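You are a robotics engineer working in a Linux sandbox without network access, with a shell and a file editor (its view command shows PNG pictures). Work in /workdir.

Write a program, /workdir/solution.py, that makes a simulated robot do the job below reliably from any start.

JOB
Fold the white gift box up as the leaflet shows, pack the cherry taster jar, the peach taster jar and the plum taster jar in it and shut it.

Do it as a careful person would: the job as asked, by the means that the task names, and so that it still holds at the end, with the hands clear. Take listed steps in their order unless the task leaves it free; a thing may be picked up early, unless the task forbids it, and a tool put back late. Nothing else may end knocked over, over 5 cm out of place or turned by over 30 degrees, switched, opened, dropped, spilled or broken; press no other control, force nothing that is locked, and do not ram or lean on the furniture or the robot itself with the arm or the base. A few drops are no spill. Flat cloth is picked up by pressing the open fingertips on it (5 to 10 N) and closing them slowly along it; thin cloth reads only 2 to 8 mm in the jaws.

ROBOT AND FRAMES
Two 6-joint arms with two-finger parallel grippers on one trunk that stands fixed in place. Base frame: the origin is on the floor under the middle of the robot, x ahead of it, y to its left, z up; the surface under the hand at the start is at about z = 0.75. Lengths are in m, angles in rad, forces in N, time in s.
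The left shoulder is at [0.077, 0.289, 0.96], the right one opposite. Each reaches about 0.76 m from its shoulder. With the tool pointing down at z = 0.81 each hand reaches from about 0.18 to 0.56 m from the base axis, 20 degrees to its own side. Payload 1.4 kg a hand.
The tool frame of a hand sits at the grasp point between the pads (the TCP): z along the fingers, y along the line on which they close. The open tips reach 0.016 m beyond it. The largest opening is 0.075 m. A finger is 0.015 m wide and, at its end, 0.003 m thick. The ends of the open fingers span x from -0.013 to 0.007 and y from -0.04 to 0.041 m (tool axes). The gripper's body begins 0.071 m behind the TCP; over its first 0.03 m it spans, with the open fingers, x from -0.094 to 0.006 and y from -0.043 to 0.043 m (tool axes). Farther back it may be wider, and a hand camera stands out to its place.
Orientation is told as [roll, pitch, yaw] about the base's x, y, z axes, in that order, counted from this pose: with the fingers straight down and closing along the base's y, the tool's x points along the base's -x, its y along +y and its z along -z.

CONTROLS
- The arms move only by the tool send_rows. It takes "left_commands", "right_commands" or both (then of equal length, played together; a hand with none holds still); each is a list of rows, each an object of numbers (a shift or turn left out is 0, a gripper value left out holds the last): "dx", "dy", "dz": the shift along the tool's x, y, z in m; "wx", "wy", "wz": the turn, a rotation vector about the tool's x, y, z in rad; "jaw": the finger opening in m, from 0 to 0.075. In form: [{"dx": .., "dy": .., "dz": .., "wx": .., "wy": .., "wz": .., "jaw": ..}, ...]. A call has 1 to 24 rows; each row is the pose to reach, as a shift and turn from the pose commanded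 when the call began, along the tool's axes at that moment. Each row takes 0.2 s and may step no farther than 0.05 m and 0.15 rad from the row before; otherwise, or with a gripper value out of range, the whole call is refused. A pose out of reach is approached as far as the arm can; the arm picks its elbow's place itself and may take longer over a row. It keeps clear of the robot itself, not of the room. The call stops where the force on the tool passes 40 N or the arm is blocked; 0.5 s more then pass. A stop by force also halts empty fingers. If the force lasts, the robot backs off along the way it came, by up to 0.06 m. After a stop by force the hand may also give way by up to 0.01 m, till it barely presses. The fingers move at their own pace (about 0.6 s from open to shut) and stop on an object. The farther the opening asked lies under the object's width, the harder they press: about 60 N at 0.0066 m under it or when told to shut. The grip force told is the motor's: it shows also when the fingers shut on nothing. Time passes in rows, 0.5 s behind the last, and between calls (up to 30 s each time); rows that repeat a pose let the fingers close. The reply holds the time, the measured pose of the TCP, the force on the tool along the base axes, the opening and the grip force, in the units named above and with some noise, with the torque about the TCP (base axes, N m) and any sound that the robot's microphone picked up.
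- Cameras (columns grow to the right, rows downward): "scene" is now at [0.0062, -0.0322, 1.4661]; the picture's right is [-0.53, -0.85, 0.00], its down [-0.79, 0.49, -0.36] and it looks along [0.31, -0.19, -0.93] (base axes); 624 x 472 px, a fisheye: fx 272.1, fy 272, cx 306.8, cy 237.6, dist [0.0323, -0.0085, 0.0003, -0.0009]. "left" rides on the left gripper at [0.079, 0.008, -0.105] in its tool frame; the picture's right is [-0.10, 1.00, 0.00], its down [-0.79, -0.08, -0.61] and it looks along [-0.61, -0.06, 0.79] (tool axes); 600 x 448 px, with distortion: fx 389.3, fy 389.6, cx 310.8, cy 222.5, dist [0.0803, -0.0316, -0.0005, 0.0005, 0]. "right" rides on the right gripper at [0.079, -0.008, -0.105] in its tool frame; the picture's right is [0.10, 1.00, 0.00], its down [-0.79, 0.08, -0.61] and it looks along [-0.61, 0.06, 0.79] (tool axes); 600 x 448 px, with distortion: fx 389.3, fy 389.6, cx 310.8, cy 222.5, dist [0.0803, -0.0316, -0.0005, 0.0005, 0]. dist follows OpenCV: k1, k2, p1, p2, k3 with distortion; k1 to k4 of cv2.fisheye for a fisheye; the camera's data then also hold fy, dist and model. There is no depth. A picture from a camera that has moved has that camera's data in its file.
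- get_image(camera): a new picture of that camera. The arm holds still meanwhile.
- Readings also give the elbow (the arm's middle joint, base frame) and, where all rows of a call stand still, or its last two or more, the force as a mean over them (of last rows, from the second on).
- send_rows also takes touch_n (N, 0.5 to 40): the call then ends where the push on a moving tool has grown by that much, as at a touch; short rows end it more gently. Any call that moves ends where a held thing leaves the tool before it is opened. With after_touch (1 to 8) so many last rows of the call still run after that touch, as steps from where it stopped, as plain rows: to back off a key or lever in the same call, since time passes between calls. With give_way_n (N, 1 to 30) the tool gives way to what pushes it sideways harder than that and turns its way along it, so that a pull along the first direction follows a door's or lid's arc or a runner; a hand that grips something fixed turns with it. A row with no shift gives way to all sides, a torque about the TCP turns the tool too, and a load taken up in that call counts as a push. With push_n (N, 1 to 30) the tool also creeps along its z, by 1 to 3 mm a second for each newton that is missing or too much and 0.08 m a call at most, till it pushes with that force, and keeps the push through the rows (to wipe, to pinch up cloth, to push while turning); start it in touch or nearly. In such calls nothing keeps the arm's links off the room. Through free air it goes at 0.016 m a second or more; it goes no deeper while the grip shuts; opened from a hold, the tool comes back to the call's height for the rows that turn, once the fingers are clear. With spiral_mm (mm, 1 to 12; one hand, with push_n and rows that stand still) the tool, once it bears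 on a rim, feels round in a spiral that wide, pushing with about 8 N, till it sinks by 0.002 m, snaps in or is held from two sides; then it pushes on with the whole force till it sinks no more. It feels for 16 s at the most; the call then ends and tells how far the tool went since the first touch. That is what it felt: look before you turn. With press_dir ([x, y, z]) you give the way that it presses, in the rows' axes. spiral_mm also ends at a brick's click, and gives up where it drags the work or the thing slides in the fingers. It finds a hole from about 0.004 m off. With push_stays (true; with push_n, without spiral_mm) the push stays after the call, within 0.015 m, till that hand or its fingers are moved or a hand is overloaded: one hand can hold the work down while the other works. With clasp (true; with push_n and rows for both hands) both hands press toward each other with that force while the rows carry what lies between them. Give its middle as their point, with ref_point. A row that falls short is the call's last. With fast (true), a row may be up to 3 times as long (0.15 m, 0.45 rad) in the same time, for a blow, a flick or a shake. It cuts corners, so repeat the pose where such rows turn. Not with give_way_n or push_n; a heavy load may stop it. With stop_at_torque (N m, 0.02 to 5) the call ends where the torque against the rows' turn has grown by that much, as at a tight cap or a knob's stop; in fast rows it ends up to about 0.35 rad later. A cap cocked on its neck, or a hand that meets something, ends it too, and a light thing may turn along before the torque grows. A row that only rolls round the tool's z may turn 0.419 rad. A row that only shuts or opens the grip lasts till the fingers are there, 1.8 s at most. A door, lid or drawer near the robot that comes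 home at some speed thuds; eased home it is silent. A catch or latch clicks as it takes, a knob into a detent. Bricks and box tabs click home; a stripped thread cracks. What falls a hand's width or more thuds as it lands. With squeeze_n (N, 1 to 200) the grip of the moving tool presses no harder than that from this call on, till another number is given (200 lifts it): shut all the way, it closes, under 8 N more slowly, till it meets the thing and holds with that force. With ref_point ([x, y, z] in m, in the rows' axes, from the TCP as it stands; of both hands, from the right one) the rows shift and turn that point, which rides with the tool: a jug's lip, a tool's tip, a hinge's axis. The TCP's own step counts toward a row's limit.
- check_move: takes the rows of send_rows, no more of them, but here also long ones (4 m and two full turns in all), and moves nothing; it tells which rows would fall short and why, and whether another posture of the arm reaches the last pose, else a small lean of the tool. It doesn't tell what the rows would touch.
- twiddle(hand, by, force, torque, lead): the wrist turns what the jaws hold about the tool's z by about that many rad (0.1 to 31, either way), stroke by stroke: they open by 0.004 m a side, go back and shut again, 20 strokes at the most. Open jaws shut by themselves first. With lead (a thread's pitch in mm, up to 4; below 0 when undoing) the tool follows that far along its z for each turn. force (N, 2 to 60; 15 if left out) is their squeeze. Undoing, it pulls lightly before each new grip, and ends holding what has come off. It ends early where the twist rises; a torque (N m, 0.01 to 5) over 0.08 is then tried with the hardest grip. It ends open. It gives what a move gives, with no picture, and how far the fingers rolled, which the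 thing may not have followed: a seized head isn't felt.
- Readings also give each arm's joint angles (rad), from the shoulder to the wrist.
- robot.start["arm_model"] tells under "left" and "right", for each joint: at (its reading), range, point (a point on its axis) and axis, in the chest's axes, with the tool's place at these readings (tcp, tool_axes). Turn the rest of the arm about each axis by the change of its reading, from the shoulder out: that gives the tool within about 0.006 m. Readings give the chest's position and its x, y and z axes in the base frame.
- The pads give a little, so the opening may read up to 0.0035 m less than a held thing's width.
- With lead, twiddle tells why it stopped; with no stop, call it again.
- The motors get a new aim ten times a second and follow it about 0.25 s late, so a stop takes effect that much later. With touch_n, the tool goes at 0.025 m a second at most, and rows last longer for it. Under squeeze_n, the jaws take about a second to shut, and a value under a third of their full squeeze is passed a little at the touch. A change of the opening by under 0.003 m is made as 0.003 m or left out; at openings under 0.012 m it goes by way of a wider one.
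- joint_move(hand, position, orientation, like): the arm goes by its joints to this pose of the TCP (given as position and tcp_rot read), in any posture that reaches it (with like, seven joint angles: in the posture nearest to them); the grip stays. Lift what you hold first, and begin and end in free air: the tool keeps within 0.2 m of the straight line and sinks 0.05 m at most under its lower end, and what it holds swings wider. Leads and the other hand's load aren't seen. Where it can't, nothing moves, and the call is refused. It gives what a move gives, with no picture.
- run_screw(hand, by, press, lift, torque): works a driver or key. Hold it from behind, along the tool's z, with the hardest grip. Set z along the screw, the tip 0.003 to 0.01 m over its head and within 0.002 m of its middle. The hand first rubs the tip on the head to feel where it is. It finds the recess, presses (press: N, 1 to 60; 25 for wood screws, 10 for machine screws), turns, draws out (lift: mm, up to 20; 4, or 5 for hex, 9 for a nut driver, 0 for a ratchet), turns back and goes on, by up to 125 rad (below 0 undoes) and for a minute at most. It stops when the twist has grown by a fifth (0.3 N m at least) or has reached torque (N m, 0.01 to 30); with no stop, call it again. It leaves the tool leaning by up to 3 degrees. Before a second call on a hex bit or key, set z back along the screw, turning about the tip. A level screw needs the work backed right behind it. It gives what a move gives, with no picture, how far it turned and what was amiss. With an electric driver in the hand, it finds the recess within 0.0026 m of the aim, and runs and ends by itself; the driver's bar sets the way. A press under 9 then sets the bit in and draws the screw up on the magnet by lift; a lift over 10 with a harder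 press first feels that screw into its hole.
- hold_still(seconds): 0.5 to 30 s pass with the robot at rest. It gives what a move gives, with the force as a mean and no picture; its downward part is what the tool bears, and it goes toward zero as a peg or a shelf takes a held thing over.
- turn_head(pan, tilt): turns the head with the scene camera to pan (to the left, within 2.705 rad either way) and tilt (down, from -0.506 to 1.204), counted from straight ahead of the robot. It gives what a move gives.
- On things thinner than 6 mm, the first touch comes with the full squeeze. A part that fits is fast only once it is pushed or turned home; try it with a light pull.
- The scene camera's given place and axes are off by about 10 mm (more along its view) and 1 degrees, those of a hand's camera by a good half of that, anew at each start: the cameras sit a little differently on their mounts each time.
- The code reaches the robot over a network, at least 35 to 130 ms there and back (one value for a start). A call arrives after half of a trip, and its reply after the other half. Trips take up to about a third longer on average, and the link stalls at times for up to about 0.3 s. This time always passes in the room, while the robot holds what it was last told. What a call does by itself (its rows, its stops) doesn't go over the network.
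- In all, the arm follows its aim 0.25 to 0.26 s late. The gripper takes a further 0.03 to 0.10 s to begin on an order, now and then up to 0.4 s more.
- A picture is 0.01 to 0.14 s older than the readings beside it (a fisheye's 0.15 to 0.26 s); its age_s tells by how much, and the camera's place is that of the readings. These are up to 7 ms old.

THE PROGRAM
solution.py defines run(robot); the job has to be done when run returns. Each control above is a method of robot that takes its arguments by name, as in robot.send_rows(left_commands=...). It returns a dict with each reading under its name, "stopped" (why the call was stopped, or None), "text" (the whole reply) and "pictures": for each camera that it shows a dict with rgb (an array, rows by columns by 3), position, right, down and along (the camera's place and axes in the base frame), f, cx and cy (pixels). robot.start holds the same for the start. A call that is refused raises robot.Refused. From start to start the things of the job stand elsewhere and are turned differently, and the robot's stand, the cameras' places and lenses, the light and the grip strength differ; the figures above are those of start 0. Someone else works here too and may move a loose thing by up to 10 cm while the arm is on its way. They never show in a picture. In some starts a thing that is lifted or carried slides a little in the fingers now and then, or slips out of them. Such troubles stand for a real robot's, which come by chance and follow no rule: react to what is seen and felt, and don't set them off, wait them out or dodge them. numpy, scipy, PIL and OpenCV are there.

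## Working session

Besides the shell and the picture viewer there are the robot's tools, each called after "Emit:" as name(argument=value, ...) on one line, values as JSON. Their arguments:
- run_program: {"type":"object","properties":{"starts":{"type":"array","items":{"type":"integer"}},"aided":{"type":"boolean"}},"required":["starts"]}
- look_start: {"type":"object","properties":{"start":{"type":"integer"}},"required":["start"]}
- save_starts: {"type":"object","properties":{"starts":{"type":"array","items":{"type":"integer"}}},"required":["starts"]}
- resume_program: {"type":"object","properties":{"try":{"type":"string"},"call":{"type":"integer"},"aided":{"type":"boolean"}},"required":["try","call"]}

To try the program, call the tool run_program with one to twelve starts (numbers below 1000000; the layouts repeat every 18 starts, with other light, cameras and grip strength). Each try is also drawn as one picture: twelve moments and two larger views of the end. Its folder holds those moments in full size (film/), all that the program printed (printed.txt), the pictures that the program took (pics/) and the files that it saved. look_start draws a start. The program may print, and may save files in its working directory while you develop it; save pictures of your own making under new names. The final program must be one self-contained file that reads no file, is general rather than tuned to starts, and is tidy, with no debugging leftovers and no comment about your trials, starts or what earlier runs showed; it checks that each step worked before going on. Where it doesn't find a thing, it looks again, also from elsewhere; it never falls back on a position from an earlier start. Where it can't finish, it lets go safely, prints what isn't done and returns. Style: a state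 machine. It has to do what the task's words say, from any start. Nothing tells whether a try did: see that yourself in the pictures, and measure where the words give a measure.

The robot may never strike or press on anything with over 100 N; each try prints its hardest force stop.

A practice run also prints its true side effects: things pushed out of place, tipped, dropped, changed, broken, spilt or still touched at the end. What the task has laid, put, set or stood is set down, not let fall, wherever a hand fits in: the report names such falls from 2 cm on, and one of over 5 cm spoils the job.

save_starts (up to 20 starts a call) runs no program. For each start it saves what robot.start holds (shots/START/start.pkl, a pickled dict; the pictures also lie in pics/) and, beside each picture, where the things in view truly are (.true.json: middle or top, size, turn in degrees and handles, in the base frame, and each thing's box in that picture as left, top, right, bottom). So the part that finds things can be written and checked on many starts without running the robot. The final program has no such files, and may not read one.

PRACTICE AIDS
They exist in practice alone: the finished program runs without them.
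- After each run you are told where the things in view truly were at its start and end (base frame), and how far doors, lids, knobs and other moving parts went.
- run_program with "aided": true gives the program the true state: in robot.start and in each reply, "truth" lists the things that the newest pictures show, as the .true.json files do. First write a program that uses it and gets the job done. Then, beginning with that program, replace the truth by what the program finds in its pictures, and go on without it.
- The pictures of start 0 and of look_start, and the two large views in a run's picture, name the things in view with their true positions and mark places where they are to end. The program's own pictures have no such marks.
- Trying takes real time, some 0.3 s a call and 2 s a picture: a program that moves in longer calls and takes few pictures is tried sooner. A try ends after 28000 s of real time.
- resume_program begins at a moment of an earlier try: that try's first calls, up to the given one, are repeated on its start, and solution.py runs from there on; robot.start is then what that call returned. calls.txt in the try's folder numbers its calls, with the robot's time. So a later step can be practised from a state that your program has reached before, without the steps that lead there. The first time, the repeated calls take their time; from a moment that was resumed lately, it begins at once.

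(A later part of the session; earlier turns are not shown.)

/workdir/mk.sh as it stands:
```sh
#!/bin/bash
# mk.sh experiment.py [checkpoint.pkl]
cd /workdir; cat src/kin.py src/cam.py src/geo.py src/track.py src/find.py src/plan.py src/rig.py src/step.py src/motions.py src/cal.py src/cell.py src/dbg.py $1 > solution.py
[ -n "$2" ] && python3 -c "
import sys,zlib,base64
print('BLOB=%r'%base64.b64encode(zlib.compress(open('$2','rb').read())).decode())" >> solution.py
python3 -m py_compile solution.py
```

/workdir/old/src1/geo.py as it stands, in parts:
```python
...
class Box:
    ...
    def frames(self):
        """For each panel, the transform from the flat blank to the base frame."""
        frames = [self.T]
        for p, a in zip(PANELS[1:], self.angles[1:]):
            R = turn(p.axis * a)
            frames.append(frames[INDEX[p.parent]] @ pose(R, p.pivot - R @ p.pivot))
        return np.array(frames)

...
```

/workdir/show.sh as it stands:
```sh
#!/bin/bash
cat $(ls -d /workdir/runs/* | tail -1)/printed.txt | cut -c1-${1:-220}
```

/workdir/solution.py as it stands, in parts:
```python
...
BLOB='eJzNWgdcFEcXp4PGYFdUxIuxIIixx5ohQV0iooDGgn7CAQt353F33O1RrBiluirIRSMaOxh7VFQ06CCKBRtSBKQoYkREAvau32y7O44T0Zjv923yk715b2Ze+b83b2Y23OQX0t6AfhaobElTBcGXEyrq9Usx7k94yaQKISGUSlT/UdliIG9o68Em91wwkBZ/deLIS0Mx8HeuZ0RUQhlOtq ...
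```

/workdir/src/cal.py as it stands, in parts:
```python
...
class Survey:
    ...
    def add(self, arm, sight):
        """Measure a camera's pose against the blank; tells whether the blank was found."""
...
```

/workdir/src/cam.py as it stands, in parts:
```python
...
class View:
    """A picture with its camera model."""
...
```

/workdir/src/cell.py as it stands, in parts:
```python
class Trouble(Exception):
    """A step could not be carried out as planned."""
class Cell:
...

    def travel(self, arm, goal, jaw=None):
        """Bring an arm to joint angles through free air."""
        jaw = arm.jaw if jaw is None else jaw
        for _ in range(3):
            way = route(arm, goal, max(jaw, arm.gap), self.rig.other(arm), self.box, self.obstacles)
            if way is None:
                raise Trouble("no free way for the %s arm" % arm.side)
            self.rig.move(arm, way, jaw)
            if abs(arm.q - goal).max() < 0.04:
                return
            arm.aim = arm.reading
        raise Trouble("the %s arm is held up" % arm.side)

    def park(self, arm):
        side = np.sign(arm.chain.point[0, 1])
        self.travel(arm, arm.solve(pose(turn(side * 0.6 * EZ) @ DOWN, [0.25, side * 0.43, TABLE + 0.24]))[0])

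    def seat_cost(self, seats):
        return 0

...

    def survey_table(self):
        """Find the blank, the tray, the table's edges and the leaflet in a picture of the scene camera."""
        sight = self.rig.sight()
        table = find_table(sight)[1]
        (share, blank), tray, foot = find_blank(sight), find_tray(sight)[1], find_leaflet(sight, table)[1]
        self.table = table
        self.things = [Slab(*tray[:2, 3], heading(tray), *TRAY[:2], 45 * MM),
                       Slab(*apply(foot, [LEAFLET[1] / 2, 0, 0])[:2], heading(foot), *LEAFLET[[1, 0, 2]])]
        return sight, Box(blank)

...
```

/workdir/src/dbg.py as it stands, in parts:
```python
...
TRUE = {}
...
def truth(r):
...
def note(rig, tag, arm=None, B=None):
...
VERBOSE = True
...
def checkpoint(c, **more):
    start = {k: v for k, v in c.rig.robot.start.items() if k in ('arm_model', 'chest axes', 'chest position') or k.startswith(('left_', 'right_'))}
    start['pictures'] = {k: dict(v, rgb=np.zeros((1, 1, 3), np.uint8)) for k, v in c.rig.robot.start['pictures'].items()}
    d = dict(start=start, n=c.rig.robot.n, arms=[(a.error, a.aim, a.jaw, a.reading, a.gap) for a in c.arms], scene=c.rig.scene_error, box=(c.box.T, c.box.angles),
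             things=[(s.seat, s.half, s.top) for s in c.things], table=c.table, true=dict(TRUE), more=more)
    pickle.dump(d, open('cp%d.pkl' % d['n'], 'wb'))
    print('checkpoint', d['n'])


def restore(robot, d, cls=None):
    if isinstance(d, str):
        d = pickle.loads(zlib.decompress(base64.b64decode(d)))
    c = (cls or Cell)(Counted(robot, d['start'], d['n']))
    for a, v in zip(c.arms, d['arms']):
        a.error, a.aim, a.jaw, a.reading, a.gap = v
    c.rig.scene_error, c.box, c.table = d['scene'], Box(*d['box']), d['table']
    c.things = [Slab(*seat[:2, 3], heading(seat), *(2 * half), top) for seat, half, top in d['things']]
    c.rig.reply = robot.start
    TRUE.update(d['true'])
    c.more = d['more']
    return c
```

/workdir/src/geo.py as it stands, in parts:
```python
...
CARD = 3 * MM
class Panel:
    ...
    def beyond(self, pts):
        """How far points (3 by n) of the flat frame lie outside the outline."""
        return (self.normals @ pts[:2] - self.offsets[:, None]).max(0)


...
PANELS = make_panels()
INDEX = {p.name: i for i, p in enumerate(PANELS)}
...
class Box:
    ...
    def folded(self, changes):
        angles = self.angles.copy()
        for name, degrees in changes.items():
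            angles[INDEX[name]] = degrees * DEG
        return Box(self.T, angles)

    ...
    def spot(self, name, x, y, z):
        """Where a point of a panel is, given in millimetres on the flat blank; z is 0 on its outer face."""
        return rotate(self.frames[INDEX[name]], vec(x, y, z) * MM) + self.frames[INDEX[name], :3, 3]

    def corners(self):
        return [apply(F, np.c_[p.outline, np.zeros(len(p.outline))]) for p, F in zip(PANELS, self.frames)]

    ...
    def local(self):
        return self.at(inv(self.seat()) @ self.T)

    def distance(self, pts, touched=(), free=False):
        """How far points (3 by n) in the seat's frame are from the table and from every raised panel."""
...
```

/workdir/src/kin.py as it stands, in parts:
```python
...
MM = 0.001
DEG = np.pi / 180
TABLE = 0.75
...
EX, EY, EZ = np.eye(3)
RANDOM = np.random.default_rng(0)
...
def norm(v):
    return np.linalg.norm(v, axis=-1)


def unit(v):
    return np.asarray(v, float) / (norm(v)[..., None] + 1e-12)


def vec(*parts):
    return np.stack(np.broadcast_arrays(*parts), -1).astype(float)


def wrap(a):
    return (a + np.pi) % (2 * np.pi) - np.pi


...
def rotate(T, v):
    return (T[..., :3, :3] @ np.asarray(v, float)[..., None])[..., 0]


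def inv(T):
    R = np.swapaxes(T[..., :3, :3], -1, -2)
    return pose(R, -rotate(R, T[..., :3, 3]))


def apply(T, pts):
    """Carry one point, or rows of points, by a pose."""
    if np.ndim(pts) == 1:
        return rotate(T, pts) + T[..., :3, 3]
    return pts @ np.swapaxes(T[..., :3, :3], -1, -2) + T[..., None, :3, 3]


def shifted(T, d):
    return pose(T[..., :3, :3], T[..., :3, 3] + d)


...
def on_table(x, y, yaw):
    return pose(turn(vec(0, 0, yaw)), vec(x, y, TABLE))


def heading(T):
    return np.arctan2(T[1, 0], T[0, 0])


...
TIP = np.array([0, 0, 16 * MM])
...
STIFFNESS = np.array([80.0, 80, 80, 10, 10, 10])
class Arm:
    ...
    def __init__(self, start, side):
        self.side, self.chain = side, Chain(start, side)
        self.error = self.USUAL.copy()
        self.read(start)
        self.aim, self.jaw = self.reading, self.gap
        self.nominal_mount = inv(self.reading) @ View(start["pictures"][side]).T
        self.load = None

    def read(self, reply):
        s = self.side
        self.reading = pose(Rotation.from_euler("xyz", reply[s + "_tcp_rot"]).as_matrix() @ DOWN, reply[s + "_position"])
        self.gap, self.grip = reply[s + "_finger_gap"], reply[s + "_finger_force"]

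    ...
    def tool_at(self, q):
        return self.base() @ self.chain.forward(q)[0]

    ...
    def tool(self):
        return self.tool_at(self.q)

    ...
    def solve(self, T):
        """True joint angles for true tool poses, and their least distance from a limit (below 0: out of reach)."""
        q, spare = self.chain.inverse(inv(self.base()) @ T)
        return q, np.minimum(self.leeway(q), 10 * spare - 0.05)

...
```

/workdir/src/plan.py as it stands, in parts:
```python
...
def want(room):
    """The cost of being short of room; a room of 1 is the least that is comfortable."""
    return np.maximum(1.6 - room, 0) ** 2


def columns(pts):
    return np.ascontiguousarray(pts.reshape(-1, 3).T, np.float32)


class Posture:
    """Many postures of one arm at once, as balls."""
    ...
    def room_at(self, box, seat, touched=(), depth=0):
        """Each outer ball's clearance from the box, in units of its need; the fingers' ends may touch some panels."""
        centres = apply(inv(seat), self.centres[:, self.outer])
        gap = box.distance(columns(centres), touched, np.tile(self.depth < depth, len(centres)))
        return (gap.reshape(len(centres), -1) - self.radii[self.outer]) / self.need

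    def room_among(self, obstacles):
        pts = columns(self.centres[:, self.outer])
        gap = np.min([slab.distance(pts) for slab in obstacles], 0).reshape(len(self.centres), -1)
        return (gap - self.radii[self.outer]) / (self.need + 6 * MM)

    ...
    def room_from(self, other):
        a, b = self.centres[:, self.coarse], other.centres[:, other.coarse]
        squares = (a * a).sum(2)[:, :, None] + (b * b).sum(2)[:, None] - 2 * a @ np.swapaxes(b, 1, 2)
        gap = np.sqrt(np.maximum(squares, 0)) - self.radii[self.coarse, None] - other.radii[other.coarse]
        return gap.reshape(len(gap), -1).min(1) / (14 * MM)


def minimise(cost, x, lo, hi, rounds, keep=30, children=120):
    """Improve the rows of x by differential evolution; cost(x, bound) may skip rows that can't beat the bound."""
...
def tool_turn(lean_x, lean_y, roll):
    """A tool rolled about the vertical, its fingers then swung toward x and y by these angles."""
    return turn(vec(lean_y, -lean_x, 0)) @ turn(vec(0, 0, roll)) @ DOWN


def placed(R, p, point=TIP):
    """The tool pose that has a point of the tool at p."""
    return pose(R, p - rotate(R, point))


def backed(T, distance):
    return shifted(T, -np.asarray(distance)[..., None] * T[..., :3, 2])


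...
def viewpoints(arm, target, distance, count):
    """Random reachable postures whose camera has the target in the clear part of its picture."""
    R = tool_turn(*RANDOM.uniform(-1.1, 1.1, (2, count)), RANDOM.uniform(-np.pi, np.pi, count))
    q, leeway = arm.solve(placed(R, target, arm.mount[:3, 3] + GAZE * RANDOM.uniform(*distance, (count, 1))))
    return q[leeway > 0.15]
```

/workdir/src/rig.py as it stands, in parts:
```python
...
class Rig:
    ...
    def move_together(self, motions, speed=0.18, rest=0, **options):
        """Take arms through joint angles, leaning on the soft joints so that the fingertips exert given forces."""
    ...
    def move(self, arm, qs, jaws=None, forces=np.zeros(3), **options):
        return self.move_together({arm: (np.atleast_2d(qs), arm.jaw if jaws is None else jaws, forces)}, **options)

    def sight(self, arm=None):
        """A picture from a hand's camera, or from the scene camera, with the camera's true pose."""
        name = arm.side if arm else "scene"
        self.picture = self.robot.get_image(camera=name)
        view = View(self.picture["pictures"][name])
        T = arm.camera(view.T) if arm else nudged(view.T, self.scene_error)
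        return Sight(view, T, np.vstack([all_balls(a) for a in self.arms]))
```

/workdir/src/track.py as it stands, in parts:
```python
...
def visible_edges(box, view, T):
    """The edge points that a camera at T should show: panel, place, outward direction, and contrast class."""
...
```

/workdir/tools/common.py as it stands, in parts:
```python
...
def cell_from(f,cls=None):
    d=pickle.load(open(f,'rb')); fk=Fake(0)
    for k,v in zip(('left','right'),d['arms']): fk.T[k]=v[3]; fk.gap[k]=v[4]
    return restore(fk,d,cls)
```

Emit:
resume_program(try="024_start2", call=50, aided=true)

```text
start 2: the program ran to its end; ended at 177 s after 30 calls; force stops 0; side effects: none; picture: runs/026_start2/film.png
truly, at the start (base frame, m): white gift box middle [0.389, 0.171, 0.751], turned -64.0 degrees; cherry taster jar middle [0.385, -0.25, 0.773], turned -68.0 degrees; white gift box inside top [0.393, 0.173, 0.753], turned -64.0 degrees; peach taster jar middle [0.459, -0.22, 0.773], turned -68.0 degrees; plum taster jar middle [0.533, -0.189, 0.773], turned -68.0 degrees; white gift box front wall middle [0.315, 0.136, 0.751], turned to 0.0 degrees (shut 90.0, open 0.0); white gift box right front ear middle [0.365, 0.035, 0.751], turned to -0.0 degrees (shut 90.0, open 0.0); white gift box left front ear middle [0.267, 0.238, 0.751], turned to -0.0 degrees (shut 90.0, open 0.0); white gift box right outer wall middle [0.443, 0.06, 0.751], turned to -0.0 degrees (shut 90.0, open 0.0); white gift box left outer wall middle [0.335, 0.283, 0.751], turned to -0.0 degrees (shut 90.0, open 0.0); white gift box back wall middle [0.463, 0.207, 0.751], turned to -0.0 degrees (shut 90.0, open 0.0); white gift box right wall top middle [0.458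, 0.029, 0.751], turned to -0.0 degrees (shut 90.0, open 0.0); white gift box left wall top middle [0.32, 0.313, 0.751], turned to -0.0 degrees (shut 90.0, open 0.0); white gift box right back ear middle [0.51, 0.105, 0.751], turned to 0.0 degrees (shut 90.0, open 0.0); white gift box right inner wall middle [0.472, 0.0, 0.751], turned to -0.0 degrees (shut 90.0, open 0.0); white gift box left back ear middle [0.412, 0.308, 0.751], turned to 0.0 degrees (shut 90.0, open 0.0)
truly, at the end (base frame, m): white gift box middle [0.441, 0.218, 0.756], turned -60.0 degrees; cherry taster jar middle [0.385, -0.25, 0.773], turned -68.0 degrees; white gift box inside top [0.445, 0.22, 0.757], turned -60.0 degrees; peach taster jar middle [0.459, -0.22, 0.773], turned -68.0 degrees; plum taster jar middle [0.533, -0.189, 0.773], turned -68.0 degrees; white gift box front wall middle [0.371, 0.177, 0.762], turned to -0.0 degrees (shut 90.0, open 0.0); white gift box right outer wall middle [0.503, 0.11, 0.756], turned to 0.1 degrees (shut 90.0, open 0.0); white gift box right front ear middle [0.428, 0.08, 0.762], turned to -0.0 degrees (shut 90.0, open 0.0); white gift box right back ear middle [0.567, 0.16, 0.752], turned to 0.0 degrees (shut 90.0, open 0.0); white gift box back wall middle [0.512, 0.259, 0.752], turned to 4.3 degrees (shut 90.0, open 0.0); white gift box right inner wall middle [0.537, 0.052, 0.756], turned to -0.0 degrees (shut 90.0, open 0.0); white gift box left front ear middle [0.315, 0.275, 0.762], turned to -0.0 degrees (shut 90.0, open 0.0); white gift box right lid wing middle [0.634, 0.208, 0.752], turned to 0.0 degrees (shut 90.0, open 0.0); white gift box lid middle [0.582, 0.299, 0.752], turned to 0.2 degrees (shut 90.0, open 0.0); white gift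 box left outer wall middle [0.379, 0.325, 0.756], turned to 0.1 degrees (shut 90.0, open 0.0); white gift box left back ear middle [0.455, 0.355, 0.752], turned to 0.1 degrees (shut 90.0, open 0.0)
truly, parts that move: white gift box front wall turns from 90 (shut) to 0 (open) degrees: 0 at the start, 0 to 7 on the way, -0 at the end; white gift box right front ear turns from 90 (shut) to 0 (open) degrees: -0 at the start, -0 to -0 on the way, -0 at the end; white gift box left front ear turns from 90 (shut) to 0 (open) degrees: -0 at the start, -0 to -0 on the way, -0 at the end; white gift box right outer wall turns from 90 (shut) to 0 (open) degrees: -0 at the start, -0 to 0.1 on the way, 0.1 at the end; white gift box left outer wall turns from 90 (shut) to 0 (open) degrees: -0 at the start, -0 to 2.4 on the way, 0.1 at the end; white gift box back wall turns from 90 (shut) to 0 (open) degrees: -0 at the start, -0 to 14.3 on the way, 4.3 at the end; white gift box right wall top turns from 90 (shut) to 0 (open) degrees: -0 at the start, -0 to -0 on the way, -0 at the end; white gift box left wall top turns from 90 (shut) to 0 (open) degrees: -0 at the start, -0 to -0 on the way, -0 at the end
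.8 | F=3 B=7 box(0.389 0.172 0.758 y-64 t7) 
136.3 key 3 r tip [-23 -78  52] push [-0.1  7.8  0.3] gap 40.8 | F=7 B=14 lO=2 box(0.391 0.172 0.764 y-64 t14) 
137.7 key 4 r tip [-25 -22  93] push [ 0.1  1.2 -1.2] gap 40.0 |  box(0.389 0.171 0.752 y-64 t1) 
139.5 key 5 r tip [-24 -88  87] push [-0.2 -0.5  0.8] gap 40.0 |  box(0.389 0.171 0.752 y-64 t1) 
140.6 key 6 r tip [-23 -88  99] push [ 0.8 -3.5  9.6] gap 40.0 |  box(0.389 0.171 0.752 y-64 t1) right hand out of reach, approached as far as the arm can: row 2 (row 2: the arm would meet the other arm; short by 0.017 m and 0.0 rad)
142.2 key 0 l tip [-36  74   5] push [0.2 0.1 0.6] gap 0.0 | B=2 box(0.389 0.171 0.753 y-64 t2) 
143.3 key 1 l tip [-43  80  37] push [0.  0.1 1.1] gap 0.0 | B=2 box(0.389 0.171 0.753 y-64 t2) 
143.3 after  | B=2 box(0.389 0.171 0.753 y-64 t2) 
F pry
  plans ['26.9 room -1.85', '3042.7 room -7.59'] [30.971 19.993 -0.018 -0.284  2.417 42.09   0.299 -0.983  0.381  0.168 -1.127]
155.9 key 0 l tip [30 34 31] push [  5.3  -2.6 -13.7] gap 0.0 | B=2 box(0.389 0.171 0.753 y-64 t2) left hand out of reach, approached as far as the arm can: row 2 (row 2: the arm would meet the other arm; short by 0.007 m and 0.0 rad) the left upper arm leant on something, up to 6 N
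156.7 key 1 l tip [30 33 31] push [  6.9  -4.4 -37.6] gap 0.0 | B=2 box(0.389 0.171 0.753 y-64 t2) left hand out of reach, approached as far as the arm can: row 1 (row 1: the arm would meet the other arm; short by 0.016 m and 0.035 rad) the left upper arm leant on something, up to 6 N
163.4 key 0 r tip [  42 -104    5] push [-0.2  0.  -1.8] gap 40.0 | B=2 box(0.389 0.171 0.753 y-64 t2) 
167.4 key 1 r tip [ 29 -20  24] push [-0.   0.6  0. ] gap 40.0 | B=5 box(0.441 0.218 0.757 y-60 t5) 
168.8 key 2 r tip [ 31 -18  38] push [-0.2 -0.2  0.6] gap 40.0 | B=4 box(0.441 0.218 0.756 y-60 t4) 
170.0 key 3 r tip [ 31 -21  42] push [-0.3 -0.4 -0.3] gap 40.0 | B=4 box(0.441 0.218 0.756 y-60 t4) 
171.2 key 4 r tip [ 29 -25  38] push [-0.1 -0.1 -0.5] gap 40.0 | B=4 box(0.441 0.218 0.756 y-60 t4) 
173.0 key 5 r tip [ 44 -92  51] push [-0.6 -0.3  0.4] gap 40.0 | B=4 box(0.441 0.218 0.756 y-60 t4) 
174.0 key 6 r tip [ 45 -93  79] push [-1.  -0.6  1.3] gap 40.0 | B=4 box(0.441 0.218 0.756 y-60 t4) 
175.8 key 0 l tip [57 43 80] push [ 10.2  -2.8 -31.4] gap 0.0 | B=4 box(0.441 0.218 0.756 y-60 t4) 
176.8 key 1 l tip [ 53  54 112] push [ 10.4  -2.9 -31.9] gap 0.0 | B=4 box(0.441 0.218 0.756 y-60 t4) 
176.8 after  | B=4 box(0.441 0.218 0.756 y-60 t4)
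```

```bash
cd /workdir && ./show.sh | head -9; ls runs/026_start2/film
```

```text
B pry
  plans ['13.1 room -1.20', '3133.6 room -16.10'] [-33.882  76.634   0.216  -0.135   0.802 -25.091  -0.091  -0.991   0.381   0.168  -1.127]
118.5 key 0 l tip [-34  77   8] push [ 0.3 -0.2 -0.8] gap 0.0 |  box(0.389 0.171 0.751 y-64 t0) 
120.1 key 1 l tip [-37  75  -3] push [  0.5  -0.4 -19.9] gap 0.0 |  box(0.389 0.171 0.752 y-64 t0) 
128.8 key 0 r tip [ -21 -110    3] push [-0.3  0.4 -1.6] gap 40.0 |  box(0.389 0.171 0.752 y-64 t0) 
132.7 key 1 r tip [-23 -84   5] push [-0.1  8.7 -1.5] gap 40.8 |  box(0.389 0.171 0.752 y-64 t0) 
134.9 key 2 r tip [-23 -83  28] push [-0.1  8.5  1.3] gap 40.8 | F=3 B=7 box(0.389 0.172 0.758 y-64 t7) 
136.3 key 3 r tip [-23 -78  52] push [-0.1  7.8  0.3] gap 40.8 | F=7 B=14 lO=2 box(0.391 0.172 0.764 y-64 t14) 
137.7 key 4 r tip [-25 -22  93] push [ 0.1  1.2 -1.2] gap 40.0 |  box(0.389 0.171 0.752 y-64 t1) 
00_108s.png
01_108s.png
02_117s.png
03_126s.png
04_133s.png
05_141s.png
06_143s.png
07_155s.png
08_163s.png
09_173s.png
10_177s.png
11_177s.png
```

View /workdir/runs/026_start2/film.png

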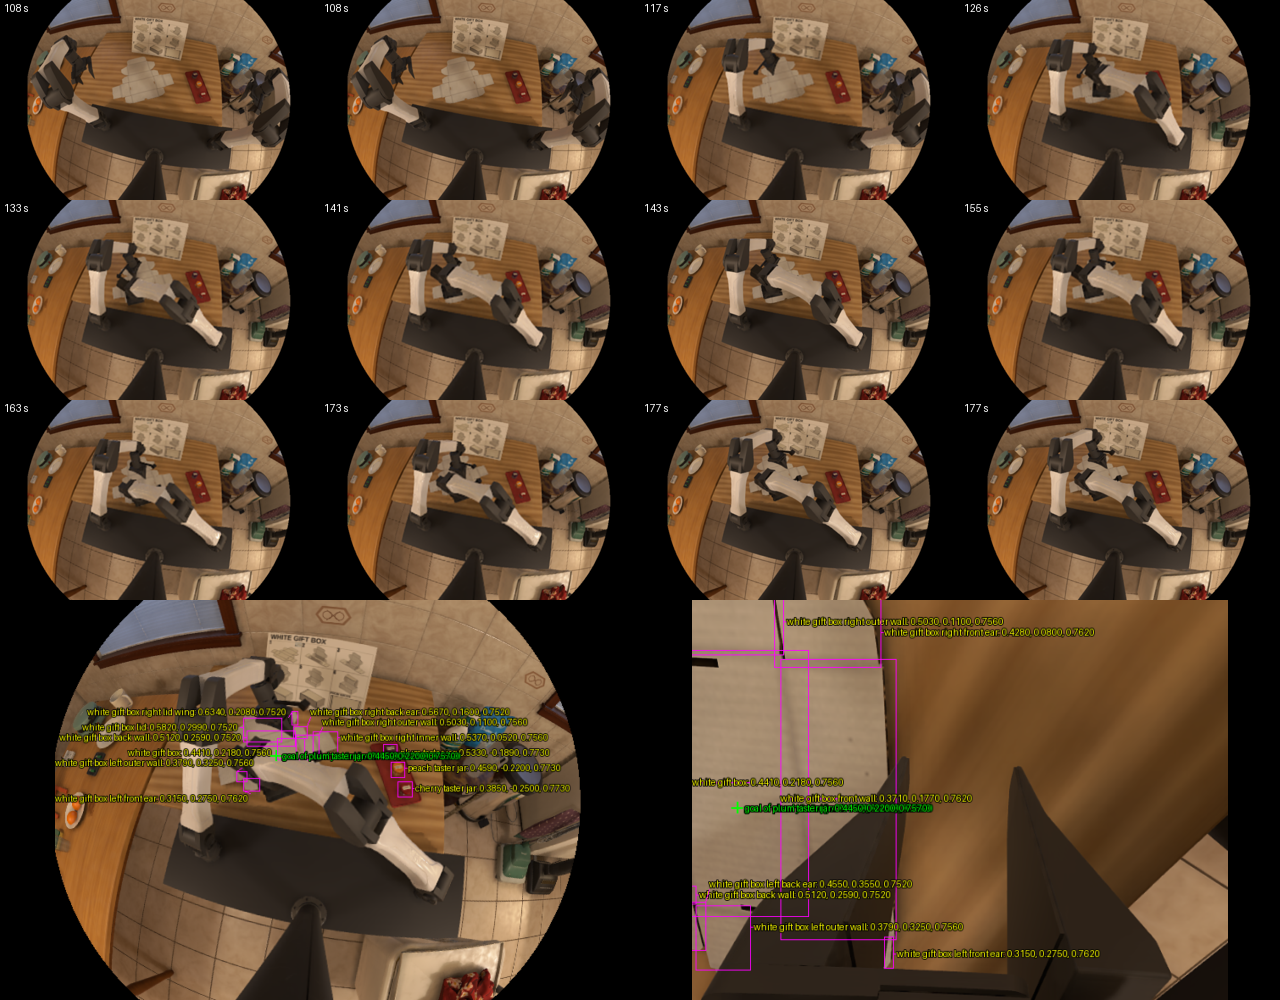

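```bash
cd /workdir && cat > src/step.py <<'E'


# ---------------------------------------------------------------- planning a step for one or two hands

class Key:
    """A pose of a hand in the frame of the box's seat, for many candidate plans at once.

    Keys are played by stage; those of two hands in the same stage are played together.
    """

    def __init__(self, stage, T, jaw, box, force=np.zeros(3), touched=(), depth=30 * MM, speed=0.1, rest=0, **options):
        self.stage, self.T, self.jaw, self.box, self.touched, self.depth = stage, T, jaw, box, touched, depth
        self.force = np.broadcast_to(force, T.shape[:-2] + (3,))
        self.pace = dict(speed=speed, rest=rest, **options)


def moments(all_keys):
    """The keys in their order; each moment tells for the hands that move which of their keys they go to."""
    order = []
    for stage in sorted({key.stage for keys in all_keys for key in keys}):
        lists = [[(hand, i) for i, key in enumerate(keys) if key.stage == stage] for hand, keys in enumerate(all_keys)]
        order += [dict(pairs) for pairs in zip(*filter(None, lists))]
    return order


class Job:
    """What the hands do in one step, the holding hand first, and the search for the details of their motions."""

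    def __init__(self, cell, *motions):
        self.cell, self.motions = cell, motions
        self.lo, self.hi = np.array([b for m in motions for b in m.bounds], float).T
        self.cuts = np.cumsum([len(m.bounds) for m in motions])

    def keys(self, x):
        return [m.keys(*part) for m, part in zip(self.motions, np.split(x.T, self.cuts))]

    def reach(self, arms, seats, all_keys):
        """The joint angles and their aims at all keys, what their nearness to limits costs, and the least room."""
        joints, cost, least = [], 0, np.inf
        for arm, keys in zip(arms, all_keys):
            T, force = seats @ np.array([key.T for key in keys]), rotate(seats, np.array([key.force for key in keys]))
            q, leeway = arm.solve(T)
            levers = arm.levers(q)
            give = (levers * force[..., None, :]).sum(-1) / STIFFNESS
            lag = norm((levers * give[..., None]).sum(-2))
            tips = apply(T, TIP)
            borne = np.where(tips[..., 2] < TABLE + 10 * MM, self.cell.inside_table(tips) / (8 * MM), 9)
            room = np.min([leeway / 0.07, arm.leeway(q + give) / 0.07, (76 * MM - lag) / (7 * MM), borne], 0)
            jumps = np.maximum(abs(np.diff(q, axis=0)) - 0.9, 0).sum((0, 2))
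            cost, least = cost + want(room).sum(0) + 10 * jumps, np.minimum(least, room.min(0) - 2 * jumps)
            joints.append(np.array([q, q + give]))
        return joints, cost, least

    def rooms(self, arms, seats, all_keys, joints):
        rooms, standing, seen = [], {}, set()
        for moment in moments(all_keys):
            for hand, i in moment.items():
                key, (q, aim) = all_keys[hand][i], joints[hand][:, i]
                posture = Posture(arms[hand], q, key.jaw)
                standing[hand] = key, posture, Posture(arms[hand], aim, key.jaw) if abs(key.force).max() > 6 else posture
                if id(key.T) not in seen:
                    rooms.append(posture.room_among(self.cell.obstacles))
                    seen.add(id(key.T))
            box = key.box
            for key, posture, _ in standing.values():
                if (id(key.T), key.jaw, id(box)) not in seen:
                    rooms.append(posture.room_at(box, seats, key.touched, key.depth))
                    seen.add((id(key.T), key.jaw, id(box)))
            if len(standing) == 2:
                pairs = dict.fromkeys(zip(standing[0][1:], standing[1][1:]))
                rooms += [np.min([a.room_from(b) for a, b in pairs], 0)[:, None]] * 2
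        return np.concatenate(rooms, 1)

    def judge(self, arms, x, bound):
        """The cost of candidate plans, each with the seat's x, y and yaw at its end, and how much room they leave."""
        seats, keys = on_table(*x[:, -3:].T), self.keys(x)
        joints, cost, least = self.reach(arms, seats, keys)
        cost += sum(m.cost(*part) for m, part in zip(self.motions, np.split(x.T, self.cuts)))
        cost += self.motions[0].strain(*keys) + self.cell.seat_cost(seats, keys)
        live = np.flatnonzero((cost < bound) & (least > -3))
        live = live[np.argsort(cost[live])[:200]]
        cost += 3000
        if len(live):
            room = self.rooms(arms, seats[live], self.keys(x[live]), [q[:, :, live] for q in joints])
            cost[live] += np.minimum(want(room).sum(1), 2900) - 3000
            least[live] = np.minimum(least[live], room.min(1))
        return cost, least

    def search(self, arms, roam=0.0, rounds=25, first=None):
        """A plan for these arms, with the box where it is or up to a distance away."""
        seat = self.cell.box.seat()
        here, span = np.r_[seat[:2, 3], heading(seat)], roam * np.array([1, 1, 14])
        lo, hi = np.r_[self.lo, here - span], np.r_[self.hi, here + span]
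        if first is None:
            x = RANDOM.uniform(lo, hi, (1500, len(lo)))
        else:
            x = np.clip(first + 0.03 * (hi - lo) * RANDOM.normal(size=(100, len(lo))) * (np.arange(100) > 0)[:, None], lo, hi)
        x = minimise(lambda x, bound: self.judge(arms, x, bound)[0], x, lo, hi, rounds)[0]
        cost, least = self.judge(arms, x[None], np.inf)
        return Choice(self, arms, x, cost[0], least[0])

    def best(self, roam=0.0):
        """Search with each arm in each part; search again while the best plan is cramped; then polish it."""
        choices = [self.search(arms, roam, 15) for arms in (self.cell.arms, self.cell.arms[::-1])]
        least = min(choice.cost for choice in choices)
        for _ in range(3):
            if min(choice.cost for choice in choices) > 4:
                choices += [self.search(c.arms, roam, 20) for c in choices[:2] if c.cost < 3 * least + 30]
        first = min(choices, key=lambda choice: choice.cost)
        return self.search(first.arms, roam, 25, first.x)


class Choice:
    """A job with its details settled."""

    def __init__(self, job, arms, x, cost, room):
        self.job, self.arms, self.x, self.cost, self.room = job, arms, x, cost, room
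        self.seat, self.keys = on_table(*x[-3:]), job.keys(x)
E
cat > src/motions.py <<'E'


# ---------------------------------------------------------------- motions of one hand at the box

LEAN, ROLL = (-1.0, 1.0), (-4.0, 4.0)
TURN = [LEAN, LEAN, ROLL]
HOVER = 6 * MM
READY, HOLD, WORK, LEAVE = 0, 10, 20, 30


def raised(T, height):
    return shifted(T, height * EZ)


class Motion:
    """A family of ways for a hand: the bounds of its numbers, its keys for given numbers, and what they cost."""

    def cost(self, *numbers):
        return 0

    def strain(self, *all_keys):
        return 0


class Press(Motion):
    """The shut fingertips hold a panel down on the table."""

    def __init__(self, box, panel, xs, ys, force):
        self.now, self.box, self.panel, self.force = box.local(), box.flat(panel), panel, force
        self.bounds = [xs, ys] + TURN

    def keys(self, x, y, *turned):
        R = tool_turn(*turned)
        T = placed(R, self.box.spot(self.panel, x, y, HOVER / MM))
        above = backed(placed(R, self.now.spot(self.panel, x, y, HOVER / MM)), 35 * MM)
        return [Key(HOLD, above, 0, self.now), Key(HOLD, T, 0, self.box, speed=0.07), Key(HOLD, T, 0, self.box, self.force, rest=1),
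                Key(LEAVE, T, 0, self.box), Key(LEAVE, above, 0, self.box)]

    def cost(self, x, y, lean_x, lean_y, roll):
        return 2 * (lean_x ** 2 + lean_y ** 2)

    def strain(self, held, work):
        """What it costs that the other hand's push tends to spin the box about this hold."""
        twist = [abs(np.cross(apply(key.T, TIP) - apply(held[1].T, TIP), key.force)[..., 2]) for key in work]
        return 5 * (np.max(twist, 0) / (12 * MM * norm(self.force))) ** 2


class Drag(Motion):
    """One of two hands that press lightly on the lying card and slide it over the table."""

    def __init__(self, box, stops):
        self.now, self.box, self.stops = box.local(), box.flat(), stops
        self.lying = [p for p, corners in zip(PANELS, self.box.corners()) if corners[:, 2].max() < CARD]
        self.bounds = [(-0.21, 0.21), (-0.1, 0.25)] + TURN * 2

    def keys(self, x, y, *turned):
        start, end = np.array(turned[:3]), np.array(turned[3:])
        tips = [rotate(stop, vec(x, y, HOVER)) + stop[:3, 3] for stop in self.stops]
        poses = [placed(tool_turn(*start + t * (end - start)), tip) for t, tip in zip(np.linspace(0, 1, len(tips)), tips)]
        boxes = [self.box.at(stop) for stop in self.stops]
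        keys = [Key(READY, backed(poses[0], 50 * MM), 0, self.now), Key(HOLD, poses[0], 0, boxes[0], -8 * EZ, speed=0.06, rest=1)]
        for T, box, way in zip(poses[1:], boxes[1:], np.diff(tips, axis=0)):
            keys.append(Key(WORK, T, 0, box, 2 * way / (norm(way)[..., None] + 5 * MM) - 8 * EZ, speed=0.07))
        return keys + [Key(WORK, T, 0, box, -5 * EZ, rest=1), Key(LEAVE, T, 0, box), Key(LEAVE, backed(T, 50 * MM), 0, box)]

    def cost(self, x, y, *turned):
        on_card = -np.min([p.beyond(np.array([x, y])) for p in self.lying], 0)
        return 10 * want(on_card / (9 * MM)) + sum(turned[i] ** 2 for i in (0, 1, 3, 4)) + 0.3 * (turned[2] - turned[5]) ** 2

    def strain(self, one, other):
        return 10 * want(norm(apply(one[1].T, TIP) - apply(other[1].T, TIP)) / 0.13)


class Pry(Motion):
    """A finger's pad pushes against the front wall's cut edge and lifts it, turning the floor about the back crease.

    The first lift goes by friction alone and leaves a gap under the edge, into which the second one hooks.
    """
    JAW = 40 * MM

    def __init__(self, box, push):
        self.states = {a: box.folded({"back": a}).flat("back") for a in (0, 6, 12, 18, 26, 34)}
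        self.lifts = [(push, (0, 6, 12, 18))] * (box["back"] < 2) + [(9, (0, 12, 26, 34))]
        self.bounds = [(-78, 78), (-0.4, 0.4), (-1, 1)]

    def keys(self, x, lean_x, flip):
        R, pad = tool_turn(lean_x, 10 * DEG, np.pi * (flip < 0)), vec(0, -np.sign(flip) * self.JAW / 2, TIP[2])
        at = lambda box, beyond: placed(R, box.spot("front", x, -112.4 - beyond, 0) + HOVER * EZ, pad)
        flat, touched = self.states[0], ("front",)
        outside = at(flat, 12)
        keys = [Key(WORK, raised(outside, 30 * MM), self.JAW, flat)]
        for push, angles in self.lifts:
            keys.append(Key(WORK, outside, self.JAW, flat, -3 * EZ, speed=0.06, rest=1))
            for a in angles:
                box = self.states[a]
                force = rotate(box.T, [0, push, -1 if a else -4.5])
                keys.append(Key(WORK, at(box, 0), self.JAW, box, force, touched, speed=0.035, rest=int(a == 0 or a == angles[-1])))
            keys.append(Key(WORK, at(box, 12), self.JAW, box, speed=0.08))
        return keys

    def cost(self, x, lean_x, flip):
        return 20 * lean_x ** 2 + 10 * want(abs(x) / 16)


class Sweep(Motion):
    """The shut fingertips push on a panel's outer face and turn it about a crease."""

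    def __init__(self, box, crease, start, end, angle, push, press, touched=(), early=False):
        self.now, self.box, self.crease, self.push, self.press = box.local(), box.flat(), crease, push, press
        self.early, self.touched = early, (crease,) + touched
        first = max(box[crease], 30)
        self.states = [self.box.folded({crease: a}) for a in np.linspace(first, angle, int((angle - first) / 36) + 2)]
        self.bounds = start + TURN + end + TURN

    def keys(self, *numbers):
        k = INDEX[self.crease]
        start, end = np.array(numbers[:5]), np.array(numbers[5:])
        keys = self.entry(*start)
        for box, t in zip(self.states, np.linspace(0, 1, len(self.states))):
            x, y, *turned = start + t * (end - start)
            T = placed(tool_turn(*turned), box.spot(self.crease, x, y, -4))
            keys.append(Key(WORK, T, 0, box, box.frames[k, :3, 2] * self.push, self.touched, speed=0.08))
        return keys + [Key(WORK, T, 0, box, box.frames[k, :3, 2] * self.press, self.touched, rest=5),
                       Key(WORK, backed(T, 20 * MM), 0, box, touched=self.touched), Key(WORK, backed(T, 75 * MM), 0, box)]

    def entry(self, x, y, *turned):
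        """The way to the panel: along the fingers where that is free, else from outside its edge."""
        box, stage = (self.now, READY) if self.early else (self.box, WORK)
        R = tool_turn(*turned)
        inside = box.spot(self.crease, x, y, -10)
        inside[..., 2] = np.maximum(inside[..., 2], HOVER)
        T = placed(R, inside)
        if box[self.crease] > 60:
            return [Key(stage, backed(T, 45 * MM), 0, box), Key(stage, T, 0, box)]
        outside = shifted(T, -30 * MM * unit(R[..., 2] * [1, 1, 0]))
        return [Key(stage, raised(outside, 35 * MM), 0, box), Key(stage, outside, 0, box, speed=0.08),
                Key(stage, T, 0, box, touched=self.touched, depth=12 * MM, speed=0.08)]

    def cost(self, *numbers):
        return 0.3 * sum((a - b) ** 2 for a, b in zip(numbers[2:5], numbers[7:]))
E
python3 - <<'E'
s=open('src/cell.py').read()
a=s.index('    def seat_cost'); b=s.index('    def survey_table')
s=s[:a]+'''    def inside_table(self, pts):
        """How far inside the table's near and right edges points lie."""
        return rotate(inv(self.table), pts - self.table[:3, 3])[..., :2].min(-1)

    def seat_cost(self, seats, all_keys):
        """What it costs to bring the box to these seats, and to have its panels near other things there."""
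        now = self.box.seat()
        away = norm(seats[:, :2, 3] - now[:2, 3]) + 0.05 * norm(seats[:, :2, 0] - now[:2, 0])
        if away.max() < 1e-6:
            return 0
        return 15 * away + self.crowding(seats, self.box.local())

    def crowding(self, seats, box):
        pts = apply(seats, np.vstack(box.corners()))
        gap = np.min([slab.distance(columns(pts)) for slab in self.obstacles], 0).reshape(len(seats), -1)
        return 3 * want(gap / (15 * MM)).sum(1) + 10 * want(self.inside_table(pts[:, :4]) / (20 * MM)).sum(1)

    def perform(self, choice):
        """Play a plan's keys; tells whether the hands got through them."""
        seat, begun = self.box.seat(), set()
        joints = [arm.solve(seat @ np.array([key.T for key in keys]))[0] for arm, keys in zip(choice.arms, choice.keys)]

        def manner(moment):
            hand, i = min(moment.items())
            pace = choice.keys[hand][i].pace
            return list(moment), pace, i == 0, i * bool(pace["rest"])

        for (hands, pace, first, _), group in groupby(moments(choice.keys), manner):
            group, motions = list(group), {}
            for hand in hands:
                arm, steps = choice.arms[hand], [moment[hand] for moment in group]
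                keys = [choice.keys[hand][i] for i in steps]
                if first:
                    self.travel(arm, joints[hand][0], keys[0].jaw, keep_other=bool(begun - {hand}))
                    begun.add(hand)
                else:
                    motions[arm] = joints[hand][steps], [key.jaw for key in keys], rotate(seat, np.array([key.force for key in keys]))
            done = not motions or self.rig.move_together(motions, **pace)
            if VERBOSE and motions: note(self.rig, 'key %d' % steps[-1], arm, seat)
            if not done:
                return False
            self.box = keys[-1].box.at(seat @ keys[-1].box.T)
        return True

    def drag_to(self, goal):
        """Slide the lying box toward a seat, as far as two hands can take it at once."""
        seat = self.box.seat()
        shift, spin = goal[:2, 3] - seat[:2, 3], wrap(heading(goal) - heading(seat))
        for share in min(1, 1.0 / (abs(spin) + 1e-6)) * np.array([1, 0.5]):
            stops = [inv(seat) @ on_table(*seat[:2, 3] + t * shift, heading(seat) + t * spin) for t in np.linspace(0, share, 4)]
            choice = Job(self, Drag(self.box, stops), Drag(self.box, stops)).best()
            if VERBOSE: print('  drag share %.2f cost %.1f room %.2f' % (share, choice.cost, choice.room), choice.x)
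            if choice.room > 0.5:
                return self.perform(choice)
        raise Trouble("the box can't be slid")

    def viewpoint(self, arm, names, avoid=()):
        """A posture from which a hand's camera shows much of the box, and of some panels above all."""
        target = self.box.spot("floor", 0, 15, 30) + 0.02 * RANDOM.normal(size=(4000, 3))
        q = viewpoints(arm, target, (0.28, 0.36), len(target))
        other = self.rig.other(arm)
        posture = Posture(arm, q, arm.jaw)
        side = np.sign(arm.chain.point[0, 1]) * (posture.centres[:, posture.outer, 1] - self.box.T[1, 3])
        room = np.minimum(posture.room(self.box, self.obstacles).min(1), posture.room_from(Posture(other, other.q[None], other.gap)))
        q = q[(room > 4) & (side.min(1) > -0.05)]
        if not len(q):
            return None
        q = q[np.argsort(norm((q - arm.q) * [2, 2, 2, 1, 1, 0.7]) + RANDOM.random(len(q)))[:25]]
        weights = np.array([3 if p.name in names else 0.5 for p in PANELS])
        eyes = arm.tool_at(q) @ arm.mount
        worth = [weights @ np.sqrt(np.bincount(visible_edges(self.box, arm.lens, T)[0], minlength=len(PANELS))) for T in eyes]
        return q[np.argmax(worth)]

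    def glance(self, names=()):
        """Pictures of the box from both hands and from the head."""
        sights = []
        for arm in sorted(self.arms, key=lambda arm: -arm.tool[2, 3]):
            goal = self.viewpoint(arm, names)
            if goal is None:
                self.park(arm)
            else:
                self.travel(arm, goal, keep_other=True)
                sights.append(arm)
        return [self.rig.sight(arm) for arm in sights + [None]]

'''+s[b:]
s=s.replace('''    def travel(self, arm, goal, jaw=None):''','''    def travel(self, arm, goal, jaw=None, keep_other=True):''')
s=s.replace('''            if way is None:
                raise''','''            if way is None and not keep_other:
                self.park(self.rig.other(arm))
                return self.travel(arm, goal, jaw)
            if way is None:
                raise''')
open('src/cell.py','w').write(s)
s=open('src/kin.py').read()
s=s.replace('''        self.nominal_mount = inv(self.reading) @ View(start["pictures"][side]).T
''','''        self.lens = View(start["pictures"][side])
        self.nominal_mount = inv(self.reading) @ self.lens.T
''')
open('src/kin.py','w').write(s)
s=open('src/dbg.py').read()
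s=s.replace("rgb=np.zeros((1, 1, 3), np.uint8))","rgb=np.zeros(v['rgb'].shape[:2]+(0,), np.uint8))")
s=s.replace("    c.rig.scene_error, c.box","    for a in c.arms: a.lens.size = np.array([600, 448])\n    c.rig.scene_error, c.box")
open('src/dbg.py','w').write(s)
E
cat > tools/t7.py <<'E'
exec(open('/workdir/tools/common.py').read())
for f in ('runs/024_start2/cp50.pkl','runs/024_start4/cp55.pkl'):
    c=cell_from(f); b=c.box; v=b.folded({'back':13}); v=v.at(b.T@v.flat('back').T)
    for name,st,job in (('B pry',b,lambda b:(Press(b,'back',(-80,80),(60,100),vec(0,-3,-24)),Pry(b,13))),
        ('F sweep',v,lambda b:(Press(b,'floor',(-80,80),(-20,15),vec(0,0,-20)),Sweep(b,'front',[(-80,80),(-102,-92)],[(-80,80),(-102,-92)],100,4,4,early=True))),
        ):
      for roam in (0,0.15):
        t0=time.time(); c.box=st; ch=Job(c,*job(st)).best(roam); print(name,roam,ch.arms[0].side,'%.1f room %.2f'%(ch.cost,ch.room),ch.x,'%.1fs'%(time.time()-t0))
E
python3 tools/t7.py
```

```text
Traceback (most recent call last):
  File "/workdir/tools/t7.py", line 8, in <module>
    t0=time.time(); c.box=st; ch=Job(c,*job(st)).best(roam); print(name,roam,ch.arms[0].side,'%.1f room %.2f'%(ch.cost,ch.room),ch.x,'%.1fs'%(time.time()-t0))
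                                        ~~~^^^^
  File "/workdir/tools/t7.py", line 4, in <lambda>
    for name,st,job in (('B pry',b,lambda b:(Press(b,'back',(-80,80),(60,100),vec(0,-3,-24)),Pry(b,13))),
                                                                                             ~~~^^^^^^
  File "<string>", line 83, in __init__
TypeError: can't multiply sequence by non-int of type 'numpy.bool'
```

```bash
cd /workdir && sed -i 's/\* (box\["back"\] < 2)/* int(box["back"] < 2)/' src/motions.py && python3 tools/t7.py
```

```text
B pry 0 left 21.4 room -0.51 [41.391 60.    -0.042 -0.158  2.582 58.113  0.261 -0.769  0.381  0.168 -1.127] 16.2s
B pry 0.15 left 3.2 room 1.21 [-64.228  66.521   0.039  -0.044   0.925 -64.204  -0.001   0.599   0.407   0.055   0.316] 12.5s
F sweep 0 left 8.1 room 0.35 [-12.073   3.515  -0.032  -0.243   0.195   1.959 -97.423  -0.011   0.047   2.654 -19.623 -93.343  -0.435   0.617   2.537   0.381   0.168  -1.127] 12.0s
F sweep 0.15 left 8.5 room 0.33 [-43.482  11.168   0.019  -0.175   0.036 -19.13  -97.517  -0.022   0.054   2.738 -56.421 -99.478  -0.618   0.652   3.297   0.384   0.168  -1.014] 16.8s
B pry 0 left 42.4 room -1.91 [53.16  60.043 -0.01  -0.215  2.748 69.698 -0.272 -0.012  0.405  0.201 -1.447] 15.0s
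B pry 0.15 left 3.6 room 1.22 [-77.746  91.333   0.006  -0.004   0.677 -78.     -0.001   0.101   0.405   0.069   0.362] 13.0s
F sweep 0 left 10.7 room 0.16 [ -12.108   -0.298    0.034   -0.163    0.669   50.818 -102.      -0.101    0.09     2.81   -42.104  -95.454   -0.538    0.275    3.996    0.404    0.201   -1.447] 12.2s
F sweep 0.15 left 4.1 room 0.55 [ -15.274   12.911    0.035   -0.093    0.374  -27.164 -101.995   -0.616    1.      -2.864  -10.516 -100.226    0.024    0.885   -2.646    0.46     0.2     -0.826] 13.0s
```

```bash
cd /workdir && cat >> src/dbg.py <<'E'


def explain(ch, limit=1.0):
    job, arms = ch.job, ch.arms
    x = ch.x[None]; seats = on_table(*x[:, -3:].T); keys = job.keys(x)
    joints, cost, least = job.reach(arms, seats, keys)
    out = ['%s first cost %.1f room %.2f: reach %.1f own %s strain %.1f seat %.1f' % (arms[0].side, ch.cost, ch.room, cost[0],
          np.array([np.sum(m.cost(*p)) for m, p in zip(job.motions, np.split(x.T, job.cuts))]), np.sum(job.motions[0].strain(*keys)), np.sum(job.cell.seat_cost(seats, keys)))]
    standing = {}
    for moment in moments(keys):
        for hand, i in moment.items():
            key, (q, aim) = keys[hand][i], joints[hand][:, i]
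            standing[hand] = key, Posture(arms[hand], q, key.jaw), Posture(arms[hand], aim, key.jaw)
            lee = min(arms[hand].solve(seats @ key.T)[1][0], arms[hand].leeway(aim)[0]) / 0.07
            lag = norm(apply(arms[hand].tool_at(aim), TIP) - apply(arms[hand].tool_at(q), TIP))[0]
            if lee < limit or lag > 0.066: out.append('%d.%d lee %.1f lag %d' % (hand, i, lee, lag * 1000))
            r = standing[hand][1].room_among(job.cell.obstacles)[0]
            if r.min() < limit: out.append('%d.%d obst %.1f b%d' % (hand, i, r.min(), r.argmin()))
        for h, (k, p, _) in standing.items():
            r = p.room_at(key.box, seats, k.touched, k.depth)[0]
            if r.min() < limit and (h == hand or r.min() < 0.6): out.append('%d.%d box(h%d) %.1f b%d' % (hand, i, h, r.min(), r.argmin()))
        if len(standing) == 2:
            r = [a.room_from(b)[0] for a, b in zip(standing[0][1:], standing[1][1:])]
            if min(r) < limit: out.append('%d.%d arms %.1f/%.1f' % (hand, i, *r))
    print('  ' + '; '.join(out)[:700]); print('  x', np.round(ch.x, 2))
E
cat > tools/t7.py <<'E'
exec(open('/workdir/tools/common.py').read())
for f in ('runs/024_start2/cp50.pkl','runs/024_start4/cp55.pkl'):
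    c=cell_from(f); b=c.box; v=b.folded({'back':13}); v=v.at(b.T@v.flat('back').T)
    for name,st,job in (('B pry',b,lambda b:(Press(b,'back',(-80,80),(60,100),vec(0,-3,-24)),Pry(b,13))),
        ('F sweep',v,lambda b:(Press(b,'floor',(-80,80),(-20,15),vec(0,0,-20)),Sweep(b,'front',[(-80,80),(-102,-92)],[(-80,80),(-102,-92)],100,4,4,early=True))),
        ):
      for roam in (0,):
        t0=time.time(); c.box=st; ch=Job(c,*job(st)).best(roam); print(name,roam,'%.1fs'%(time.time()-t0)); explain(ch)
E
python3 tools/t7.py
```

```text
B pry 0 14.6s
  left first cost 21.4 room -0.51: reach 13.6 own [0.054 1.363] strain 2.7 seat 0.0; 0.2 lee 5.3 lag 76; 1.1 box(h1) 1.0 b0; 1.2 lee 6.0 lag 77; 1.2 box(h1) 1.0 b0; 1.3 lee 5.7 lag 79; 1.4 lee 5.1 lag 73; 1.5 lee 4.3 lag 67; 1.7 box(h1) 1.0 b0; 1.8 box(h1) 1.0 b0; 1.11 lee 0.9 lag 36; 1.11 arms 1.5/0.9; 1.12 arms 1.6/0.9
  x [41.39 60.   -0.04 -0.16  2.58 58.11  0.26 -0.77  0.38  0.17 -1.13]
F sweep 0 18.8s
  left first cost 8.4 room 0.36: reach 0.0 own [0.171 0.197] strain 0.6 seat 0.0; 1.2 box(h1) 0.4 b6; 0.0 box(h1) 0.4 b6
  x [  15.62   12.5     0.15   -0.25    0.77   57.89 -100.64   -0.02    0.04    2.57   -5.67  -93.07   -0.7     0.47    2.51    0.38    0.17   -1.13]
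B pry 0 16.1s
  left first cost 42.4 room -1.90: reach 33.9 own [0.099 1.45 ] strain 3.0 seat 0.0; 0.2 lee 5.1 lag 81; 1.1 box(h1) 0.9 b1; 1.2 lee 11.0 lag 83; 1.2 box(h1) 0.9 b1; 1.3 lee 10.6 lag 89; 1.4 lee 9.9 lag 81; 1.5 lee 9.0 lag 73; 1.7 box(h1) 0.9 b1; 1.8 box(h1) 0.9 b1; 1.11 arms 1.9/0.9; 1.12 arms 1.9/1.0
  x [49.88 60.   -0.   -0.22  2.77 66.62 -0.27 -0.25  0.4   0.2  -1.45]
F sweep 0 11.7s
  left first cost 8.7 room 0.34: reach 0.0 own [0.038 0.183] strain 1.2 seat 0.0; 1.2 box(h1) 0.3 b28; 0.0 box(h1) 0.3 b28; 1.5 arms 1.7/0.7; 1.6 arms 1.7/0.7
  x [-42.41   9.72   0.13  -0.04   1.34  16.26 -98.7   -0.     0.04   0.6  -38.01 -94.92  -0.53   0.4    1.05   0.4    0.2   -1.45]
```

```bash
cd /workdir && cat > exp/e17.py <<'E'
def run(robot):
    c=restore(robot,BLOB); rig=c.rig; b=c.box; seat=b.seat(); L,R=c.arms
    hold=Press(b,'back',0,0,vec(0,-2,-21)).keys(41.,62.,-0.04,-0.16,2.58)
    q=lambda arm,T: arm.solve(seat@T)[0]
    c.travel(L,q(L,hold[0].T),0); rig.move(L,q(L,hold[1].T),speed=0.07); rig.move(L,q(L,hold[1].T),0,rotate(seat,hold[2].force),rest=1)
    st=lambda a: b.folded({'back':a}).flat('back')
    first=True
    for lean,jaw,roll,N in ((10,0.04,np.pi,7),(0,0.04,np.pi,7),(4,0.04,np.pi,7),(25,0.04,np.pi,7),(-5,0.04,np.pi,7),(20,0,np.pi,7),(20,0,np.pi/2,7),(35,0,np.pi/2,7)):
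        Rm=tool_turn(0.0,lean*DEG,roll); pad=vec(0,jaw/2,TIP[2])
        at=lambda box,beyond: placed(Rm,box.spot('front',50,-112.4-beyond,0)+HOVER*EZ*0.5,pad)
        T=raised(at(st(0),14),0.03)
        if R.solve(seat@T)[1]<0: print(lean,'unreachable'); continue
        c.travel(R,q(R,T),jaw)
        rig.move(R,q(R,at(st(0),14)),jaw,[0,0,-3],speed=0.06)
        rig.move(R,q(R,at(st(0),0)),jaw,rotate(seat,[0,N,-4.5]),speed=0.04,rest=1)
        out='lean %d jaw %d roll %d: '%(lean,jaw*1000,roll/DEG)
        p=apply(inv(seat)@R.tool,pad)*1000; out+='tip %.1f %.1f push %s |'%(p[1],p[2],np.round(seat[:3,:3].T@R.push(),1))
        for a in (2,4,6,8,10,12,14):
            rig.move(R,q(R,at(st(a),0)),jaw,rotate(seat@st(a).T,[0,N,-0.5]),speed=0.04)
            t=truth(rig.reply); p=apply(inv(seat)@R.tool,pad)*1000
            out+=' B%.1f F%.1f z%.0f'%(TRUE['back']['now'],TRUE['front']['now'],p[2])
            if p[1]>-100: break
        print(out,TRUE['box']['centre'],TRUE['box']['yaw'])
        rig.move(R,q(R,raised(at(st(a),14),0.02)),jaw,speed=0.1)
        if TRUE['back']['now']>0.5: print('set',TRUE['back']['now']); break
E
./mk.sh exp/e17.py runs/024_start2/cp50.pkl
```

```text
(no output)
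```

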